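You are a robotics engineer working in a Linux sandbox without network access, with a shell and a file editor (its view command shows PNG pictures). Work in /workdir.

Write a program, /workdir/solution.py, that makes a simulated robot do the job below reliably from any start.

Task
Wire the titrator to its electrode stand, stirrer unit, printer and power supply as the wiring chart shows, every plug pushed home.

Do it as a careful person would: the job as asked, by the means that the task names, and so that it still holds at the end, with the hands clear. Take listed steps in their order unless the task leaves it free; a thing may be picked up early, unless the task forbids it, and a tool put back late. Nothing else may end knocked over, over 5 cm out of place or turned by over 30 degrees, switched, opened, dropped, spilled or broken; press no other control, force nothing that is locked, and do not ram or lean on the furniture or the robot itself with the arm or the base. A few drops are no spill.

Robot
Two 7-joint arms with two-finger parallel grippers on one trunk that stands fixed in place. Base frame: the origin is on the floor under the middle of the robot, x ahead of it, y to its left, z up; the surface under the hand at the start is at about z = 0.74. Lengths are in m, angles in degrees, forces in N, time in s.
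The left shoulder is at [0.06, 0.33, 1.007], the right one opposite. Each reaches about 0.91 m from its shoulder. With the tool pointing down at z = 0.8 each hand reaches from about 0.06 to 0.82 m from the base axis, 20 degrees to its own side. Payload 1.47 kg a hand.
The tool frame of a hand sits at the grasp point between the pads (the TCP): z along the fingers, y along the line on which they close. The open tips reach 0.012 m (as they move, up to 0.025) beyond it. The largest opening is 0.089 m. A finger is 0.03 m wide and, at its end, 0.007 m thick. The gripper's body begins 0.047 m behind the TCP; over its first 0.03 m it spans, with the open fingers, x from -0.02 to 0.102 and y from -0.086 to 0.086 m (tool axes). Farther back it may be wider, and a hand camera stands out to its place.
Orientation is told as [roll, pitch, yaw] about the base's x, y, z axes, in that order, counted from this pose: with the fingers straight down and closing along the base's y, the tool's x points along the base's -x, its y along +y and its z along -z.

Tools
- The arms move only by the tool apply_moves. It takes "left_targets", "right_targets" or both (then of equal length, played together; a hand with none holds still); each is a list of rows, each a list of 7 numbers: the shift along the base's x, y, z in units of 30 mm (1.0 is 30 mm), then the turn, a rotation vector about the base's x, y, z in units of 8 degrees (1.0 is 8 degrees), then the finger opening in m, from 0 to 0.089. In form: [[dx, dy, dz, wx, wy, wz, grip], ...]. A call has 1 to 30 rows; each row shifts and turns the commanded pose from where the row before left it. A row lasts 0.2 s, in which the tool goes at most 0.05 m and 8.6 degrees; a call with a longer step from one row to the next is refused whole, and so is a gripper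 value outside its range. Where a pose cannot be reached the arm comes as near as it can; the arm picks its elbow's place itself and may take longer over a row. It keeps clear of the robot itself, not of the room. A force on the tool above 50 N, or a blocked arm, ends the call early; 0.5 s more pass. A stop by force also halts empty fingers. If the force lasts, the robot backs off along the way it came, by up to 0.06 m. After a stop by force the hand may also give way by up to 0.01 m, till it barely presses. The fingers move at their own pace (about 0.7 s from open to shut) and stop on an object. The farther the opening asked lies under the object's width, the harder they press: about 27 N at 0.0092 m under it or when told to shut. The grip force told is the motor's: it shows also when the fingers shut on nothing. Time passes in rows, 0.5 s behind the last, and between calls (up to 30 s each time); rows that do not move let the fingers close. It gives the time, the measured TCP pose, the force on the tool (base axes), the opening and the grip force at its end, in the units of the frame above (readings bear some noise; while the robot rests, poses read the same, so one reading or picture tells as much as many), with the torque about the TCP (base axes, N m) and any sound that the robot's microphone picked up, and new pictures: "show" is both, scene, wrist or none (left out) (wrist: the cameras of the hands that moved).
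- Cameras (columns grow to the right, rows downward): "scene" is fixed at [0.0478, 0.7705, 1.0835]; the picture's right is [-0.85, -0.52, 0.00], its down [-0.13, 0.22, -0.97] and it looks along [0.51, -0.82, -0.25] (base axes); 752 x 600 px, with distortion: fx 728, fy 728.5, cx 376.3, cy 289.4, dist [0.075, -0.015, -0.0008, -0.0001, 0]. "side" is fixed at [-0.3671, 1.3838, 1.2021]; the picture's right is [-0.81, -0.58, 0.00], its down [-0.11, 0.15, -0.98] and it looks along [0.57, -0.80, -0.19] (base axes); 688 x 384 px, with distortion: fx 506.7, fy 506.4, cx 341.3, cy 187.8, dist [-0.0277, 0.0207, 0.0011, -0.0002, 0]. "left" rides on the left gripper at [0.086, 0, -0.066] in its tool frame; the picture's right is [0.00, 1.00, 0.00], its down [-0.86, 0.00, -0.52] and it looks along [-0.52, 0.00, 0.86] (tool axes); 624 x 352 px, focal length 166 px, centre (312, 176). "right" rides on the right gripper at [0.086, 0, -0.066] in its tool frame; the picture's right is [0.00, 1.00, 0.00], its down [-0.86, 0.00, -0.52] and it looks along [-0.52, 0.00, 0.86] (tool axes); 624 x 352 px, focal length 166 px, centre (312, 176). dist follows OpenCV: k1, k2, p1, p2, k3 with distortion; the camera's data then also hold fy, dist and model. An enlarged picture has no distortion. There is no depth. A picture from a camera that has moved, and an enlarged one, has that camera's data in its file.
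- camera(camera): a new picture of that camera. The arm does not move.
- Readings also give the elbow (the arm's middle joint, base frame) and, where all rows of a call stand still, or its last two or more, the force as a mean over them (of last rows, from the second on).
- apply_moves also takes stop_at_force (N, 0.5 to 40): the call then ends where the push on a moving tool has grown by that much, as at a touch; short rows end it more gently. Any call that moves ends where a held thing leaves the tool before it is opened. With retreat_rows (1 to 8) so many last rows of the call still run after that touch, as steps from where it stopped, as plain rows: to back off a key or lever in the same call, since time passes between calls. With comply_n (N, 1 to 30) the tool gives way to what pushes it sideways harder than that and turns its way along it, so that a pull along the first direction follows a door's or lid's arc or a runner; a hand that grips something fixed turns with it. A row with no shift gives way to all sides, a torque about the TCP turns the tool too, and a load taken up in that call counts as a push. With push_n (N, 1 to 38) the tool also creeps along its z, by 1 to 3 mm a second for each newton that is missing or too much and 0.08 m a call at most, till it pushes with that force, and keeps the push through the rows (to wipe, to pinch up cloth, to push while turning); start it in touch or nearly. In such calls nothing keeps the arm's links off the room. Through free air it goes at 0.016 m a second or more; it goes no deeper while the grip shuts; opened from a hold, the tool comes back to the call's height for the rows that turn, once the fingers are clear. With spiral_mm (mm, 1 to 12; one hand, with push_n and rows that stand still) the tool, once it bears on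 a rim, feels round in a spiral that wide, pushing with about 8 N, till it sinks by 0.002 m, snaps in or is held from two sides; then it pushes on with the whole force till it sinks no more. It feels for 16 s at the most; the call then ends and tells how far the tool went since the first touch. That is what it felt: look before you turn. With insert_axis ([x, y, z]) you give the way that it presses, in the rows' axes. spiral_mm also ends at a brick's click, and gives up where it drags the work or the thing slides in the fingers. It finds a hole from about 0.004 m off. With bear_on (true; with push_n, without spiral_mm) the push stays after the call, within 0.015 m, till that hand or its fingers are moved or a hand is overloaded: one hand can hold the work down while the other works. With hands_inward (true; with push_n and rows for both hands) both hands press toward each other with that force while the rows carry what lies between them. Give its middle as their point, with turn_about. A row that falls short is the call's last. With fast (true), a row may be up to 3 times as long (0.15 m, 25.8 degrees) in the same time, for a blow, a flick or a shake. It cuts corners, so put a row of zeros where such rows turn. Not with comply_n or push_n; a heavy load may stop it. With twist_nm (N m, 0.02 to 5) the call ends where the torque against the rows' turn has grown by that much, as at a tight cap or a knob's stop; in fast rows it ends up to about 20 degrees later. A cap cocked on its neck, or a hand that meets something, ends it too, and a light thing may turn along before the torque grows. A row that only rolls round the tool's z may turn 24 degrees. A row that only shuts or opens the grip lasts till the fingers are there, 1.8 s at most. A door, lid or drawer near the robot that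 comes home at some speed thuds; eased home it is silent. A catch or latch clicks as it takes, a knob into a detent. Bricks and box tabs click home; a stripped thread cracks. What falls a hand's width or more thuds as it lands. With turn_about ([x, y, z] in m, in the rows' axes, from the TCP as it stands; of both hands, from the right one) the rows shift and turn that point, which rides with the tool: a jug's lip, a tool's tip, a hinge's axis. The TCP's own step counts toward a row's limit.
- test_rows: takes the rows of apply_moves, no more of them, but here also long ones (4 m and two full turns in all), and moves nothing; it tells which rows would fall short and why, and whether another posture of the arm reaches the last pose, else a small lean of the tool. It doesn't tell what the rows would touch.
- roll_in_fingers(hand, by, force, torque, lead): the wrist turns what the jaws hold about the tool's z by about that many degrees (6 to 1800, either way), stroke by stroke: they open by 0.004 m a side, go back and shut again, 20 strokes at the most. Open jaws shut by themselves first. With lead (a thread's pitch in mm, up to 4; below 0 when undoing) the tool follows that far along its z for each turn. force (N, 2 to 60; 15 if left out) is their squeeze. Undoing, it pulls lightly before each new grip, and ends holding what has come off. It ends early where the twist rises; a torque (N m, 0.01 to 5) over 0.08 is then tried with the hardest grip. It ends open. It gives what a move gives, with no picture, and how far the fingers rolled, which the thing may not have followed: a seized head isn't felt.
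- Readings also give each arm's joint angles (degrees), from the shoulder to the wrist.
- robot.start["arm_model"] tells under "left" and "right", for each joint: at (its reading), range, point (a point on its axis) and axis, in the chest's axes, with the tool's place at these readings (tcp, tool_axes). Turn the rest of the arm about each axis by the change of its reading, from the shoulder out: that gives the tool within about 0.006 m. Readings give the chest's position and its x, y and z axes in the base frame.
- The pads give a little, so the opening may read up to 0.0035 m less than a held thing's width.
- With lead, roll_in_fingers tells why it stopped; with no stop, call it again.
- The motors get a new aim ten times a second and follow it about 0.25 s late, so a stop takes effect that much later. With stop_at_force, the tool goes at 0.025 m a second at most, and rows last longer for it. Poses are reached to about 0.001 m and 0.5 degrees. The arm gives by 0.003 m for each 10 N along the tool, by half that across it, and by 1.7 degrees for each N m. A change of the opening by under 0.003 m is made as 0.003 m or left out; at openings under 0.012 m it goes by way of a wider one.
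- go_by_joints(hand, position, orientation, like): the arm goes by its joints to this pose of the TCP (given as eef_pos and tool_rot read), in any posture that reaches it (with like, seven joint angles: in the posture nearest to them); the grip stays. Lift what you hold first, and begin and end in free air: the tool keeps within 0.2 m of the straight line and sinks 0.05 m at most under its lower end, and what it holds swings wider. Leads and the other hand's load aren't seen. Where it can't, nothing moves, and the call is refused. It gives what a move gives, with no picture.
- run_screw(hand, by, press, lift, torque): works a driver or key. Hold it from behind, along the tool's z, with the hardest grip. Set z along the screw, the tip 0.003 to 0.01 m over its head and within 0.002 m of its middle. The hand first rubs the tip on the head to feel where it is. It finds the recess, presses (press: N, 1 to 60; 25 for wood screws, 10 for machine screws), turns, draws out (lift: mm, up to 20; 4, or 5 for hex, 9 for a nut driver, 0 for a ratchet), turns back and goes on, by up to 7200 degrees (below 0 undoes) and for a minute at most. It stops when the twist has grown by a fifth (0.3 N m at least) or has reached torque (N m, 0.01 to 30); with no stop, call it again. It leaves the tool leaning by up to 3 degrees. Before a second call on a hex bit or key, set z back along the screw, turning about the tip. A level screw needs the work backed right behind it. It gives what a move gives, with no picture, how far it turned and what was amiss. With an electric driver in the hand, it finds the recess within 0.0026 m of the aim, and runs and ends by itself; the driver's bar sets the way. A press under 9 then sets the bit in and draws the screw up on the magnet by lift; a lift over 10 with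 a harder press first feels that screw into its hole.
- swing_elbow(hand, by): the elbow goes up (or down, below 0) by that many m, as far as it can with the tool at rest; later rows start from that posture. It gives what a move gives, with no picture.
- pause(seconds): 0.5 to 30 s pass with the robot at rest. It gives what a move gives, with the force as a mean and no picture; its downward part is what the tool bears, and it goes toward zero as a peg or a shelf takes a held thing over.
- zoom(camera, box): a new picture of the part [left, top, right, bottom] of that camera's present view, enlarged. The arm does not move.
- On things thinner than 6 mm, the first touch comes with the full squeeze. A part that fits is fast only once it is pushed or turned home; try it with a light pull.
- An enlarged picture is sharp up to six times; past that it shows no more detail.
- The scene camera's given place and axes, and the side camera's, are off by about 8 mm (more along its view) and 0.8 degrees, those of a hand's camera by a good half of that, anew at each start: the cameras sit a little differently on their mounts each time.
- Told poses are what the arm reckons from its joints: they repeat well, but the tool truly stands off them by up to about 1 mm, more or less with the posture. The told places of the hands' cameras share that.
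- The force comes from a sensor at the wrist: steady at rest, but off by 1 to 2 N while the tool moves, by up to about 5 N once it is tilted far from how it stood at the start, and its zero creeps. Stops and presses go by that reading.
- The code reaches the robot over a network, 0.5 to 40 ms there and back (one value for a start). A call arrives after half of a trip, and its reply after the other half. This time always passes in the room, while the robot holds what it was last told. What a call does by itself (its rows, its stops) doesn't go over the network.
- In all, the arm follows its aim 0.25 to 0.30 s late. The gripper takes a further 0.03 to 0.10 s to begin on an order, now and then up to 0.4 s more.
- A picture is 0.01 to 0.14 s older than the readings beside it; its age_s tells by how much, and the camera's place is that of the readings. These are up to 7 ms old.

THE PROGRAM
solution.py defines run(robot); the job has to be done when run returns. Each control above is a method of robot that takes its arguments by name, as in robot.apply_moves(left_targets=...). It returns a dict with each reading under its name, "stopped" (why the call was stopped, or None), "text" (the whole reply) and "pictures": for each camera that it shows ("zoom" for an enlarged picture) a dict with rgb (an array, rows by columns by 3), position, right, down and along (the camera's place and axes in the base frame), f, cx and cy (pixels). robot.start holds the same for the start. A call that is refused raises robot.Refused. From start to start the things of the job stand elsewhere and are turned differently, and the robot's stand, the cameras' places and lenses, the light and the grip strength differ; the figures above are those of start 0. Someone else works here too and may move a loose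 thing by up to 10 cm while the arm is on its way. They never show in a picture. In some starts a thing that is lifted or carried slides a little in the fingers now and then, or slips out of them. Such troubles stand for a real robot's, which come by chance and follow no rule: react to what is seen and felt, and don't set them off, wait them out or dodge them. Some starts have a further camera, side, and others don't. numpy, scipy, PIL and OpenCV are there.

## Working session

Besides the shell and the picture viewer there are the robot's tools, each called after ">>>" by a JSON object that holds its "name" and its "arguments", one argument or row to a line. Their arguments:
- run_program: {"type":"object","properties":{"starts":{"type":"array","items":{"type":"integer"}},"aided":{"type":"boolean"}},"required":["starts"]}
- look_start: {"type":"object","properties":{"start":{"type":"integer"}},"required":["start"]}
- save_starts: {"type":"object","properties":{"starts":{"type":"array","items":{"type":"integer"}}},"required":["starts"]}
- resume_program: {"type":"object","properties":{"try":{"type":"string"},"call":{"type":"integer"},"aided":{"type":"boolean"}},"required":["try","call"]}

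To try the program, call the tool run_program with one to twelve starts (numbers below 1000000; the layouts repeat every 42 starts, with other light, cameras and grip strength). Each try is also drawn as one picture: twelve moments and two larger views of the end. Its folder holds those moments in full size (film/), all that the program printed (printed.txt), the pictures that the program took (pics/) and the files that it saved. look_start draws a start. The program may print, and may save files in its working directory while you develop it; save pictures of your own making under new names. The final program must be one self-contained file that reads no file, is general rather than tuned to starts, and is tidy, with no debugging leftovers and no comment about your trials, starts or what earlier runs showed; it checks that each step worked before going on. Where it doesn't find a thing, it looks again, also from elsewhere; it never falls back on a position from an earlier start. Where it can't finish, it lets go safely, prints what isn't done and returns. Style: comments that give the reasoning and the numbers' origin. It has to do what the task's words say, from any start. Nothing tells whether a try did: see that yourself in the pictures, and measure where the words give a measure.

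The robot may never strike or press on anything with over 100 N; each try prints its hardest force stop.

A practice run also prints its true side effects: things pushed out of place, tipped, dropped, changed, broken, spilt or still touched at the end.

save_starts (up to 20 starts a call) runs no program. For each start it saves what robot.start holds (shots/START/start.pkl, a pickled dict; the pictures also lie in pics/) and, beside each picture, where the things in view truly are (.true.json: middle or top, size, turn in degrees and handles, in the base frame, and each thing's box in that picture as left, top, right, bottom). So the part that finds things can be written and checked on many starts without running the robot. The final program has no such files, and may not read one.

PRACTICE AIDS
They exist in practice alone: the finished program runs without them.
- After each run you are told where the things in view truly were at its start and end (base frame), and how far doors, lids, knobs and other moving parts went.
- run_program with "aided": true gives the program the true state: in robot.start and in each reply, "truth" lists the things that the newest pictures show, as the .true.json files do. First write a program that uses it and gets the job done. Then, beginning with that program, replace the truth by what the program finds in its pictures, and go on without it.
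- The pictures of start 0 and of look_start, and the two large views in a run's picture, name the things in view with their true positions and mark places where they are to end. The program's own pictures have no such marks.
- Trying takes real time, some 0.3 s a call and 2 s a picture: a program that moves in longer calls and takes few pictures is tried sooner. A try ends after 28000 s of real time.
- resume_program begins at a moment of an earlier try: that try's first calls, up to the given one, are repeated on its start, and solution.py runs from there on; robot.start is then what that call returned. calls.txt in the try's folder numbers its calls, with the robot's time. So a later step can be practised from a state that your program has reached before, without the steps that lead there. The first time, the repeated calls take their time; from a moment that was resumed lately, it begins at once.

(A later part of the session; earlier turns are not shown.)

```bash
cd /workdir && sed -n 1,300p dev/p3_job.py
```

```text
# ---------------------------------------------------------------- the order of the work

Socket = namedtuple("Socket", "colour unit index")
SOCKETS = [Socket(colour, name, index) for colour, (unit, port) in CHART.items()
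           for name, index in ((unit, 0), ("titrator", [p.name for p in UNITS["titrator"].ports].index(port)))]
CORD = 0.43  # a cord's length

# A plug on the bench: its pose, the points of its cord as far as that could be
# followed, and the leads that the cord meets at each.
Loose = namedtuple("Loose", "pose cord meets")


def partner(socket):
    return next(other for other in SOCKETS if other.colour == socket.colour and other != socket)


def cord_between(first, second):
    """About how the stiff cord runs, seen from above: the curve of its length that leaves both plugs straight."""
    t = np.linspace(0, 1, 40)[:, None]
    weights = np.hstack([(1 - t) ** 3, 3 * t * (1 - t) ** 2, 3 * t ** 2 * (1 - t), t ** 3])
    for handle in np.arange(0.04, 0.4, 0.01):
        curve = weights @ np.array([first([-0.025, 0, 0]), first([-handle, 0, 0]),
                                    second([-handle, 0, 0]), second([-0.025, 0, 0])])[:, :2]
        if length(np.diff(curve, axis=0)).sum() > CORD:
            break
    return curve


def best_order(loose, seats):
    """The order for the loose plugs in which moved cords get least in the way of plugs still to be taken.

    For each socket, `loose` gives its plug on the bench and `seats` that plug's pose when it is home.
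    """
    @lru_cache(maxsize=None)
    def covers(socket, partner_lies, target):
        other = partner(socket)
        # Only a cord's first half is foreseeable from this end; it hangs highest there, too.
        curve = cord_between(seats[socket], loose[other].pose if partner_lies else seats[other])[:20]
        return np.max(np.exp(-(length(curve - loose[target].pose.p[:2]) / 0.03) ** 2) * np.linspace(1, 0.5, 20))

    @lru_cache(maxsize=None)
    def disturbs(socket, other):
        if other.colour == socket.colour:
            # Carried past its partner, a plug lays the cord across that one and twists it.
            outward = np.sign(seats[socket].p[1] - seats[other].p[1])
            return 2 * np.clip((0.05 - outward * (seats[socket].p - loose[other].pose.p)[1]) / 0.05, 0, 1.5)
        # A loop that is drawn away sweeps along a plug that lies in it, or whose cord soon enters it.
        loop = loose[socket].cord[:, :2].astype(np.float32)
        inside = [np.exp(-k / 8) for k, point in enumerate([loose[other].pose.p, *loose[other].cord[:10]])
                  if cv2.pointPolygonTest(loop, tuple(point[:2]), False) > 0]
        way = abs(seats[socket].p[1] - loose[socket].pose.p[1])
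        return 1.5 * max(inside, default=0) * min(0.3 + way / 0.2, 1)

    def risk(socket, left):
        return (sum(covers(moved, partner(moved) in left, socket) for moved in loose if moved not in left)
                + sum(covers(moved, False, socket) for moved in SOCKETS
                      if moved not in loose and partner(moved) in loose and partner(moved) not in left)
                + sum(disturbs(socket, other) for other in left - {socket}))

    @lru_cache(maxsize=None)
    def cheapest(left):
        options = [(risk(socket, left) + cheapest(left - {socket})[0], [socket] + cheapest(left - {socket})[1])
                   for socket in sorted(left)]
        return min(options, default=(0.0, []))

    dbg("plan", cheapest(frozenset(loose))[0], *[s.colour[:3] + ">" + s.unit[:3] for s in cheapest(frozenset(loose))[1]])
    return cheapest(frozenset(loose))[1]


# ---------------------------------------------------------------- getting at a plug

# The hand on a plug, in the plug's frame. The fingers' front edges stay 9 mm
# behind the plug's shoulder, and their ends 2 mm over the bench.
GRIP = Pose([-0.009, 0, 0.0205])
FINGERS = 0.025  # how far the fingers' ends reach below the hand
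OVER_CORDS = 0.0025  # this much higher, the fingers clear a cord that lies flat
OVER_PLUGS = 0.0125  # and this much, a plug

# Where the fingers come down, from their place on the plug, and how far open. They
# then slide into place, and so push aside any cord that lies across the plug.
Entry = namedtuple("Entry", "ahead left opening")
ENTRIES = [Entry(ahead * MM, left * MM, opening) for opening in (AJAR, NARROW)
           for ahead, left in ((0, 0), (-12, 0), (-24, 0), (-36, 0), (-48, 0), (12, 0), (24, 0), (36, 0),
                               (0, 32), (0, -32))]


def under_fingers(points, pose, opening, spare=0.003):
    """How many of the points lie under or between the fingers (30 by 7 mm) of a hand at that pose."""
    away = np.abs(pose.inverse()(points))
    return np.sum((away[:, 0] < 0.015 + spare) & (away[:, 1] < opening / 2 + 0.007 + spare))


class Hemmed(Trouble):
    """The fingers cannot get at a plug where it lies."""


# ---------------------------------------------------------------- the job

STIFFNESS = 2500  # N/m: what it takes to bend the arm, as measured in pushing
PUSH_LIMIT = 38  # N: plugs take up to 30, and rub in their ports
TUG_LIMIT = 5  # N: a seated plug comes out at 8
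CARRY_HEIGHT = 0.11  # takes a plug and the fingers over the top of every housing


class Job:
    def __init__(self, robot):
        self.left, self.right = self.hands = Hand(robot, "left"), Hand(robot, "right")
        self.faces = {}  # where each unit's face was last seen
        self.loose = {}  # for each empty socket, where its plug was last seen
        self.done = set()
        self.failures = Counter()
        self.entries_tried = Counter()
        self.mistaken = []  # places that looked like a plug only from afar

    def port(self, socket):
        """A port's pose, level: where a plug's shoulder ends up."""
        pose = port_pose(socket.unit, self.faces[socket.unit], socket.index)
        return level(pose.p, pose.heading)

    def seat(self, socket):
        return self.port(socket).moved([-BODY[0] * MM, 0, 0])

    def hands_for(self, socket):
        """Both hands; first the one on the side of the titrator where this lead's unit stands."""
        on_left = self.faces[CHART[socket.colour][0]].p[1] > self.faces["titrator"].p[1]
        return self.hands if on_left else self.hands[::-1]

    def take_turn(self, hand, inward=False):
        (self.right if hand is self.left else self.left).park()
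        hand.wind(inward)

    def hand_for(self, socket, pose):
        """Makes ready a hand whose wrist can turn to that pose on the bench."""
        for inward in (False, True):
            for hand in self.hands_for(socket):
                way = hand.outward * (-1 if inward else 1)
                # Wound inward, an arm is at ease only on its own side; else it reaches well across.
                if pose.heading * way > -80 and pose.p[1] * hand.outward > (0.15 if inward else -0.25):
                    self.take_turn(hand, inward)
                    if hand.reaches(pose.raised(0.15), pose, pose.moved(turn=[0, 0, -5 * way])):
                        return hand
        raise Hemmed(f"the {socket.colour} plug is out of reach")

    def room_before(self, point):
        """How far a point lies in front of the unit that is nearest to it sideways, and that unit."""
        local = {name: face.inverse()(point) for name, face in self.faces.items()}
        nearest = min(local, key=lambda name: abs(local[name][1]) - UNITS[name].width * MM / 2)
        return -local[nearest][0], UNITS[nearest]

    def on_open_bench(self, point):
        # Nearer to a unit is its shadow; the bench's front edge is 0.28 m from the units.
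        return 0.012 < self.room_before(point)[0] and self.faces["titrator"].p[0] - point[0] < 0.27

    def clear_of_units(self, pose):
        """Whether the fingers and the gripper's body have room at that pose."""
        outline = along_lines([((16, -24, -24), (16, 24, -24), 3), ((-16, -24, -24), (-16, 24, -24), 3),
                               ((20, -66, 47), (20, 66, 47), 9), ((-20, -66, 47), (-20, 66, 47), 2),
                               ((-102, -35, 47), (-102, 35, 47), 3)])[0]
        for point in pose(outline):
            room, unit = self.room_before(point)
            if room < 0.004 and point[2] < BENCH + (unit.height + 3) * MM:
                return False
        return True

    # ------------------------------------------------------------ looking round

    def survey(self):
        """Calibrates the hands' cameras and finds the units."""
        sightings = []
        for attempt, (x, y, z) in enumerate(((0.38, 0.17, 0.92), (0.33, 0.3, 0.94), (0.43, 0.1, 0.95))):
            for hand in self.hands:
                self.take_turn(hand)
                if attempt == 0:
                    hand.calibrate()
                hand.opening = WIDE
                hand.move(level([x, y * hand.outward, z], 0).moved(turn=[0, -35, 0]))
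                for aside in (0, 0.3):
                    spot = level([x + 0.19, (y + aside) * hand.outward, BENCH + PORT_HEIGHT * MM], 0)
                    sightings += search_faces(hand.look(spot.p, 2), list(UNITS), spot, 0.16, 0.25, 21)
            named = name_faces(sightings)
            self.faces = {name: sighting.pose for name, sighting in named.items()}
            dbg("survey", *[x for n, s in named.items() for x in (n[:3], s.score, s.pose)])
            if len(named) == len(UNITS):
                return
        raise Trouble("not found: " + ", ".join(set(UNITS) - set(self.faces)))

    def plugs_in(self, view, colour, masks, middle, reach):
        """The plugs of a colour that lie within `reach` of a point, as (score, pose), best first."""
        size = int(2 * reach / MM)
        return find_plugs(view, colour, masks, middle[:2] - reach, (size, size), self.on_open_bench)

    def follow(self, view, colour, masks, pose):
        cord = trace_cord(view, colour, masks, pose, 45)
        meets = leads_along(view, colour, masks, cord)
        # Beyond the bench, the dark floor looks like the black lead.
        return Loose(pose, cord, [met if self.on_open_bench(point) else set() for point, met in zip(cord, meets)])

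    def look_for_plugs(self, shift):
        """Each hand looks down on its half of the bench, for the plugs of the empty sockets."""
        middle = self.faces["titrator"].p
        found = {colour: [] for colour in CHART}
        for hand in sorted(self.hands, key=lambda hand: hand.parked):
            hand.opening = AJAR
            hand.wind(False)
            hand.move(level([middle[0] - 0.13 + shift[0], middle[1] + (0.2 + shift[1]) * hand.outward, 1.0], 0))
            # The upper part of the picture, short of the fingers, shows the bench from the front edge to the units.
            view = hand.look(hand.pose([-0.12, 0, -0.26]), 1.7)
            masks = colour_masks(view)
            for colour in CHART:
                for score, pose in self.plugs_in(view, colour, masks, view.hand.p, 0.4):
                    # Of two pictures of a plug, the one that sees it more from above counts.
                    score -= 0.2 * max(abs(pose.p[1] - view.camera.p[1]) - 0.2, 0) / 0.15
                    score -= 0.15 * sum(c == colour and length(pose.p - p) < 0.015 for c, p in self.mistaken)
                    found[colour].append((score, self.follow(view, colour, masks, pose)))
        before, self.loose = self.loose, {}
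        for colour, candidates in found.items():
            plugs = []
            for score, plug in sorted(candidates, key=lambda candidate: -candidate[0]):
                if score > 0.45 and all(length(plug.pose.p - other.pose.p) > 0.02 for other in plugs):
                    plugs.append(plug)
            dbg("  plugs", colour, *[x for s, p in sorted(candidates, key=lambda c: -c[0])[:4] if s > 0.4 for x in (s, p.pose, len(p.cord))])
            empty = sorted((s for s in SOCKETS if s.colour == colour and s not in self.done),
                           key=lambda s: self.port(s).p[1])
            plugs = plugs[:len(empty)]
            if len(plugs) == 1:
                empty.sort(key=lambda s: length((before[s].pose if s in before else self.port(s)).p - plugs[0].pose.p))
            # The left plug goes to the left socket: crossed over, the stiff cord stands up in a loop.
            leftward = rotation([0, 0, 90]) @ sum((plug.pose.R[:, 0] for plug in plugs), np.array([0.5, 0, 0]))
            self.loose.update(zip(empty, sorted(plugs, key=lambda plug: plug.pose.p @ leftward)))

    def look_down_on(self, hand, point, zoom):
        """A picture from straight above a point, where nothing is displaced by its height."""
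        hand.opening = AJAR
        hand.move(level([point[0] - hand.mount.p[0], point[1], 1.0], 0))
        view = hand.look(point, zoom)
        return view, colour_masks(view)

    def find_face(self, hand, socket, side, move):
        """Moves above and before a port, a little to one side, and finds its unit anew; gives the view."""
        name = socket.unit
        for aside in (0.055 * side, -0.055 * side):
            move(self.port(socket).moved([-0.08, aside, 0.09], [0, -30, 0]))
            face = self.faces[name]
            # The second, wider search is for a unit that someone has moved.
            for zoom, names, reach, turn in ((2.2 if name == "titrator" else 3, [name], 0.03, 12),
                                             (1.4, list(UNITS), 0.12, 30)):
                view = hand.look(face.p, zoom)
                sighting = name_faces(search_faces(view, names, face, reach, reach, turn)).get(name)
                if sighting:
                    pose, quality = fit_face(view, name, sighting.pose, 2.5)
                    dbg("  face", name, sighting.score, "fit", face.inverse() @ pose, quality)
                    if quality > 0.55:
                        self.faces[name] = pose
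                        return view
        raise Trouble(f"the {name} is not to be seen")

    # ------------------------------------------------------------ freeing a plug

    def entangled(self, socket, plug):
        """For how many steps from its plug a cord may be wound round a lead of the titrator's other side.

        Leads can lie linked like the rings of a chain. Those of opposite sides are too
        short to be plugged in so: the second of their two plugs has to be drawn through first.
        """
        others = {s.colour for s in self.done if s.unit == "titrator" and self.hands_for(s) != self.hands_for(socket)}
        steps = [k + 1 for k, met in enumerate(plug.meets[:25]) if met & others]
        return max(steps, default=0) if socket.unit == "titrator" else 0

    def draw_free(self, socket):
        """Pinches a plug's cord where that lies free, and draws the plug away by it."""
        colour, plug = socket.colour, self.loose[socket]
        hand = self.hands_for(socket)[0]
        self.take_turn(hand)
        view, masks = self.look_down_on(hand, plug.cord[min(self.entangled(socket, plug) + 5, len(plug.cord) - 1)], 2)
        plug = self.follow(view, colour, masks, plug.pose)
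        wound = self.entangled(socket, plug)
        clutter = clutter_round(view, colour, masks, plug.pose, plug.cord[:wound + 18])
        pinches = []
        for k in range(wound + 2, min(wound + 15, len(plug.cord) - 1)):
            run = plug.cord[k + 1] - plug.cord[k - 1]
            # Of the two headings along the cord, the one that the wrist turns to.
            heading = ((np.degrees(np.arctan2(run[1], run[0])) * hand.outward + 30) % 180 - 30) * hand.outward
            pose = level([*plug.cord[k, :2], BENCH + FINGERS], heading)
            if self.clear_of_units(pose) and self.on_open_bench(pose.p):
                cost = under_fingers(clutter.all, pose, NARROW) + 4 * k + 60 * self.entries_tried[socket, "cord", k // 3]
                pinches.append((cost, k, pose))
        if not pinches:
            raise Trouble(f"the {colour} cord is not to be got at")
        cost, k, pose = min(pinches)
        self.entries_tried[socket, "cord", k // 3] += 1
        dbg("DRAW", hand.side, socket, plug.pose, "wound", wound, "at", k, "cost", cost, pose)
        hand.opening = NARROW
        hand.move(pose.raised(0.15), pose.raised(0.06))
        try:
            hand.move(pose.raised(-0.002), step=0.005, stop_at_force=3)
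            dbg("  down", pose.inverse() @ hand.pose, bool(hand.reply["stopped"]))
            if hand.is_at(pose, 0.006):
                hand.set_opening(0)
```

```bash
cd /workdir && sed -n 300,600p dev/p3_job.py
```

```text
                hand.set_opening(0)
                dbg("  pinched", hand.width * 1e3)
                # On along the cord and away from the units, till the plug (50 mm long) is past the tangle.
                way = (plug.cord[k] - plug.cord[max(wound - 1, 0)]) / (k + 1 - wound) / CORD_STEP + [-0.5, 0, 0]
                goal = hand.pose.p + way / length(way) * min(0.07 + wound * CORD_STEP, 0.14)
                goal[0] = np.clip(goal[0], *(self.faces["titrator"].p[0] - [0.24, 0.1]))
                hand.move(hand.pose.raised(0.012), Pose(goal, pose.R).raised(0.012), Pose(goal, pose.R).raised(0.004),
                          step=0.012, stop_at_force=3)
                dbg("  drawn", hand.pose, hand.width * 1e3, hand.reply["stopped"])
        finally:
            self.let_go(hand)

    # ------------------------------------------------------------ taking a plug

    def look_closer(self, hand, socket):
        """A loose plug's pose, and the clutter round it."""
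        colour, plug = socket.colour, self.loose[socket].pose
        view, masks = self.look_down_on(hand, plug.p, 3)
        for score, guess in self.plugs_in(view, colour, masks, plug.p, 0.04):
            if length(guess.p - plug.p) < 0.02:
                seen, quality = fit_lying(view, colour, guess, 2.5)
                dbg("  above", score, plug.inverse() @ seen, quality)
                if score > 0.45 and quality > 0.3 and abs((plug.inverse() @ seen).heading) < 45:
                    return seen, clutter_round(view, colour, masks, seen, trace_cord(view, colour, masks, seen, 8))
        self.mistaken.append((colour, plug.p))
        raise Trouble(f"the {colour} plug is not where it was seen")

    def choose_entry(self, socket, plug, clutter):
        """The way for the fingers to a plug that is least cluttered; one that has failed counts less."""
        def start(entry):
            return plug.moved([entry.ahead, entry.left, 0]) @ GRIP

        def is_open(entry):
            return all(self.clear_of_units(pose) and under_fingers(clutter.solid, pose, entry.opening, 0) < 20
                       for pose in (start(entry), plug @ GRIP))

        def cost(entry):
            # A cord right across the fingers' way counts about 200; the simpler of two free ways wins.
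            return (under_fingers(clutter.all, start(entry), entry.opening) + 70 * self.entries_tried[socket, entry[:2]]
                    + 500 * abs(entry.ahead) + 1500 * abs(entry.left) + 8 * (entry.opening < AJAR))

        entry = min(filter(is_open, ENTRIES), key=cost, default=None)
        dbg("  entry", entry and np.array(entry) * 1e3, entry and under_fingers(clutter.all, start(entry), entry.opening), "direct", under_fingers(clutter.all, plug @ GRIP, AJAR), "solid", under_fingers(clutter.solid, plug @ GRIP, NARROW, 0))
        if entry is None:
            raise Hemmed(f"there is no room beside the {socket.colour} plug")
        self.entries_tried[socket, entry[:2]] += 1
        return entry

    def hover_over(self, hand, colour, plug):
        """From close by, with the fingers just over any hanging cord: the plug's exact pose."""
        hand.move((plug @ GRIP).raised(0.15))
        hand.move((plug @ GRIP).raised(0.05), step=0.02)
        view = hand.look(plug.p, 3.3)
        seen, quality = fit_lying(view, colour, plug, 7)
        dbg("  hover", plug.inverse() @ seen, quality)
        if quality > 0.5:
            return seen
        # It may lie tilted or half hidden, and still be there.
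        for score, guess in self.plugs_in(view, colour, colour_masks(view), plug.p, 0.04):
            if score > 0.45 and length(guess.p - plug.p) < 0.012:
                return Pose(guess.p, plug.R)
        raise Trouble(f"the {colour} plug has moved")

    def grasp(self, hand, socket):
        """Takes hold of a socket's plug on the bench; gives its pose in the hand."""
        colour = socket.colour
        plug, clutter = self.look_closer(hand, socket)
        entry = self.choose_entry(socket, plug, clutter)
        cluttered = under_fingers(clutter.all, plug @ GRIP, AJAR) > 10
        nose_covered = np.sum(length(clutter.all - plug([0.015, 0, 0])) < 0.016) > 10
        plug = self.hover_over(hand, colour, plug)
        final = (plug @ GRIP).raised(OVER_CORDS * cluttered)
        beside = final.moved([entry.ahead, entry.left, 0])
        hand.opening = entry.opening
        hand.move(beside.raised(0.05))
        sweep = OVER_PLUGS - OVER_CORDS * cluttered if entry.left else 0
        hand.move(beside.raised(sweep), final.raised(sweep), final, step=0.005, stop_at_force=6)
        dbg("  down", final.inverse() @ hand.pose, bool(hand.reply["stopped"]))
        if not hand.is_at(final, 0.004):
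            raise Trouble(f"the fingers met something beside the {colour} plug")
        hand.set_opening(0)
        if not hand.holding:
            raise Trouble(f"the fingers missed the {colour} plug")
        hold = Pose((hand.pose.inverse() @ plug).p * [1, 0, 1])
        if entry.ahead < 0 or nose_covered:
            # Backward along the bench first: that takes the plug's nose out from under the cord.
            self.carry(hand, hand.pose.moved([-0.04, 0, 0.004]))
        return hold

    def carry(self, hand, *targets):
        """Moves with a plug in the hand, and stops if its cord catches or it meets something."""
        for target in targets:
            # A cord that slips off the fingers ends a call, too, with the plug still held.
            while not hand.move(target, step=0.012, stop_at_force=TUG_LIMIT) and hand.holding:
                if "left the tool" not in hand.reply["stopped"]:
                    raise Trouble("the plug or its cord caught on something")
            if not hand.holding:
                raise Trouble("the plug slipped out of the fingers")

    def lay_down(self, hand, socket, hold):
        """Lays the held plug on the open bench, pointing at the units as far as the wrist turns."""
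        here = hand.pose(hold.p)
        goal = self.port(socket)([-0.12, 0, 0])
        spots = [np.array([x, here[1] + y, BENCH + BODY[2] * MM])
                 for x in goal[0] + np.array([-0.02, 0, 0.02]) for y in np.arange(-0.04, 0.041, 0.02)]
        others = [plug.pose.p for other, plug in self.loose.items() if other != socket]
        spot = max(spots, key=lambda p: min([0.05, *(length(p - q) for q in others)]) - 0.1 * length((p - goal)[:2]))
        pose = Pose(spot) @ hold.inverse()
        if hand.pose.p[2] < pose.p[2] + 0.03:
            hand.move(hand.pose.raised(0.03), step=0.012, stop_at_force=TUG_LIMIT)
        hand.move(Pose([*pose.p[:2], hand.pose.p[2]], pose.R), step=0.012, stop_at_force=TUG_LIMIT)
        hand.move(Pose([*hand.pose.p[:2], pose.p[2]], hand.pose.R), step=0.008, stop_at_force=TUG_LIMIT)

    def let_go(self, hand):
        if hand.opening < NARROW:
            hand.set_opening(NARROW)
        hand.move(hand.pose.raised(0.05), step=0.012, stop_at_force=TUG_LIMIT)
        hand.move(Pose([*hand.pose.p[:2], max(hand.pose.p[2], 0.92)], hand.pose.R))

    # ------------------------------------------------------------ plugging in

    def aim(self, socket, hold, depth):
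        """The hand's pose with the plug's tip that deep in its port (before it, if below 0)."""
        reach = (BODY[0] + TIPS[socket.colour].length) * MM
        return self.port(socket).moved([depth - reach, 0, 0]) @ hold.inverse()

    def tip(self, hand, socket, hold):
        """Where the tip's end is, in the port's frame."""
        reach = (BODY[0] + TIPS[socket.colour].length) * MM
        return (self.port(socket).inverse() @ hand.pose @ hold)([reach, 0, 0])

    def check_hold(self, view, colour, hold, slack):
        """The held plug's pose in the hand as a picture shows it, if the plug can be pushed in so."""
        hold, quality = fit_held(view, colour, hold, slack)
        dbg("  hold", view.opening * 1e3, hold, quality)
        # The shoulder has to stand 3 mm out of the fingers, and a third of the body be between them.
        if quality < 0.45 or not 0.003 < hold.p[0] < 0.02:
            raise Trouble(f"the {colour} plug has slid in the fingers")
        return hold

    def line_up(self, hand, socket, hold):
        """Sees plug and port in one picture, so that the camera's errors cancel; gives the new hold."""
        colour, name = socket.colour, socket.unit
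        self.carry(hand, self.aim(socket, hold, -0.025).raised(0.02), self.aim(socket, hold, -0.014))
        view = hand.look(self.port(socket)([-0.014, 0, 0]), 3.5)
        hold = self.check_hold(view, colour, hold, (2 * MM, 2 * MM, 3))
        hidden = [(view.hand @ hold)(part) for part in PARTS[colour]]
        face, quality = fit_face(view, name, self.faces[name], 3.5, hidden, known=True)
        dbg("  lineup face", self.faces[name].inverse() @ face, quality)
        if quality > 0.4:
            self.faces[name] = face
        return hold, quality > 0.4

    def push_home(self, hand, socket, hold):
        """Pushes the plug into its port; tells whether it snapped in."""
        for _ in range(3):
            hand.move(self.aim(socket, hold, -0.004), step=0.004, stop_at_force=TUG_LIMIT)
            if length(self.tip(hand, socket, hold)[1:]) < 0.5 * MM:
                break
        axes, zero, upright = self.port(socket).R, hand.force, self.aim(socket, hold, 0)
        tip = TIPS[socket.colour].length * MM

        def step(ahead):
            # The bent arm strays and tilts, so each step also yields sideways and rights the hand.
            across = np.clip(0.6 * ((hand.force - zero) @ axes)[1:] / STIFFNESS, -1.5 * MM, 1.5 * MM)
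            turn = Rotation.from_matrix(upright.R @ hand.pose.R.T).as_rotvec(degrees=True)
            hand.nudge(axes @ [ahead, *across], np.clip(0.7 * turn, -1, 1))
            dbg("    push", self.tip(hand, socket, hold) * 1e3, (hand.force - zero) @ axes, "SNAP" * hand.heard("snap"))
            return -(hand.force - zero) @ axes[:, 0]

        hand.nudge(axes @ [0.004 + tip, 0, 0], stop_at_force=2.5)
        dbg("  touch", self.tip(hand, socket, hold) * 1e3, (hand.force - zero) @ axes)
        push, rise = 0, 0
        # A light unit slides first, till the rail behind the units holds it.
        while not hand.heard("snap") and hand.holding and push < PUSH_LIMIT and self.tip(hand, socket, hold)[0] < 0.16:
            rise = step(0.004 if rise < 1.5 and push < 25 else 0.002) - push
            push += rise
        snapped = hand.heard("snap")
        if push > 2:
            step(-push / STIFFNESS)
        # Home, the tip reckons 2.5 mm deeper than it is long.
        slid = self.tip(hand, socket, hold)[0] - (tip + 0.0025 if snapped else 0)
        dbg("  pushed", snapped, push, "slid", slid * 1e3)
        self.faces[socket.unit] = self.faces[socket.unit].moved([max(slid, 0), 0, 0])
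        return snapped

    def plug_in(self, hand, socket, hold):
        """Plugs in what the hand has just taken; failing that, lays it where it can be taken properly."""
        colour, other = socket.colour, partner(socket)
        # To the side where its cord trails, the plug and the fingers hide the least of the face.
        side = np.sign((self.loose[other].pose if other in self.loose else self.port(other)).p[1]
                       - self.port(socket).p[1])
        # A round tip also goes in on its side. Any other width means a plug on edge, or a cord pinched too.
        widths = 2 * MM * (BODY[1:] if len(TIPS[colour].section) == 1 else BODY[1:2])
        try:
            dbg("  width", hand.width * 1e3, hold)
            if min(abs(hand.width - widths)) > 0.8 * MM:
                raise Trouble(f"the {colour} plug is not squarely in the fingers")
            if not hand.reaches(hand.pose.raised(CARRY_HEIGHT), self.aim(socket, hold, 0.03)):
                raise Trouble(f"the {colour} plug has to be taken anew")
            self.carry(hand, hand.pose.raised(CARRY_HEIGHT))
            hold = self.check_hold(hand.look(hand.pose(hold([0.005, 0, 0])), 4), colour, hold, (4 * MM, 1 * MM, 2))
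            for _ in range(3):
                self.find_face(hand, socket, side, lambda pose: self.carry(hand, pose))
                hold, seen = self.line_up(hand, socket, hold)
                if seen and self.push_home(hand, socket, hold):
                    self.done.add(socket)
                    return
                hand.move(Pose(hand.pose.p - 0.03 * self.port(socket).R[:, 0], hand.pose.R), step=0.004)
                self.carry(hand, hand.pose.raised(0.03))
            raise Trouble(f"the {colour} plug does not go home")
        finally:
            if hand.holding and socket not in self.done:
                self.lay_down(hand, socket, hold)

    def connect(self, socket):
        """Takes a socket's plug off the bench and plugs it in."""
        plug = self.loose[socket]
        dbg("CONNECT", socket, plug.pose, "failures", self.failures[socket], "wound", self.entangled(socket, plug))
        # The crossing may be a harmless one, so it is given up on after a few tugs.
        if self.failures[socket] % 3 == 2 or self.entangled(socket, plug) and self.failures[socket] < 4:
            raise Hemmed(f"the {socket.colour} plug lies badly")
        hand = self.hand_for(socket, plug.pose @ GRIP)
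        try:
            self.plug_in(hand, socket, self.grasp(hand, socket))
        finally:
            self.let_go(hand)

    # ------------------------------------------------------------ checking

    def inspect(self, socket):
        """Looks whether a socket's plug is home; if it stands part way out, plugs it in anew."""
        hand = self.hands_for(socket)[0]
        self.take_turn(hand)
        for side in (0.5, -0.5):
            hand.opening = WIDE
            view = self.find_face(hand, socket, side, hand.move)
            out, quality = fit_seated(view, socket.colour, self.seat(socket))
            dbg("  inspect", socket, out * 1e3, quality)
            if quality > 0.4:
                break
        self.done.discard(socket)
        # Seated plugs measure up to 1.5 mm out; short of the catch, one stands 4 mm out at least.
        if quality > 0.4 and out < 2.7 * MM:
            self.done.add(socket)
        elif quality > 0.4:
            grip = self.seat(socket).moved([-out, 0, 0]) @ GRIP
            hand.opening = NARROW
            try:
                hand.move(grip.moved([-0.02, 0, 0.07]), grip.raised(0.04), step=0.02)
                if hand.move(grip, step=0.005, stop_at_force=3):
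                    hand.set_opening(0)
                    hand.move(grip.moved([-0.03, 0, 0]), step=0.004)
                    self.plug_in(hand, socket, GRIP.inverse())
            finally:
                self.let_go(hand)

    def work(self):
        self.survey()
        shifts = itertools.cycle([(-0.03, 0.12), (0.04, -0.06), (-0.06, 0.04)])
        shift = (0, 0)
        for _ in range(30):
            self.look_for_plugs(shift)
            shift, socket = (0, 0), None
            try:
                if self.loose:
                    # A plug that is entangled or keeps failing waits: moving the others may free it.
                    order = best_order(self.loose, {s: self.seat(s) for s in SOCKETS})
                    socket = min(order, key=lambda s: (self.failures[s] // 3, self.entangled(s, self.loose[s]) > 0))
                    try:
                        self.connect(socket)
                    except Hemmed:
                        self.draw_free(socket)
                        raise
                if not self.loose or len(self.done) == len(SOCKETS):
                    shift = next(shifts)
                    for socket in sorted(SOCKETS, key=lambda s: (self.hands_for(s)[0].side, self.port(s).p[1])):
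                        self.inspect(socket)
                    if len(self.done) == len(SOCKETS):
                        return
            except Trouble as trouble:
                dbg("TROUBLE", trouble)
                self.failures[socket] += 1


def run(robot):
    job = Job(robot)
    try:
        job.work()
    except (Trouble, robot.Refused) as trouble:
        print("Stopped:", trouble)
    for hand in job.hands:
        hand.park()
    for socket in SOCKETS:
        if socket not in job.done:
            print(f"Not done: the {socket.colour} lead is not plugged into the {socket.unit}.")
```

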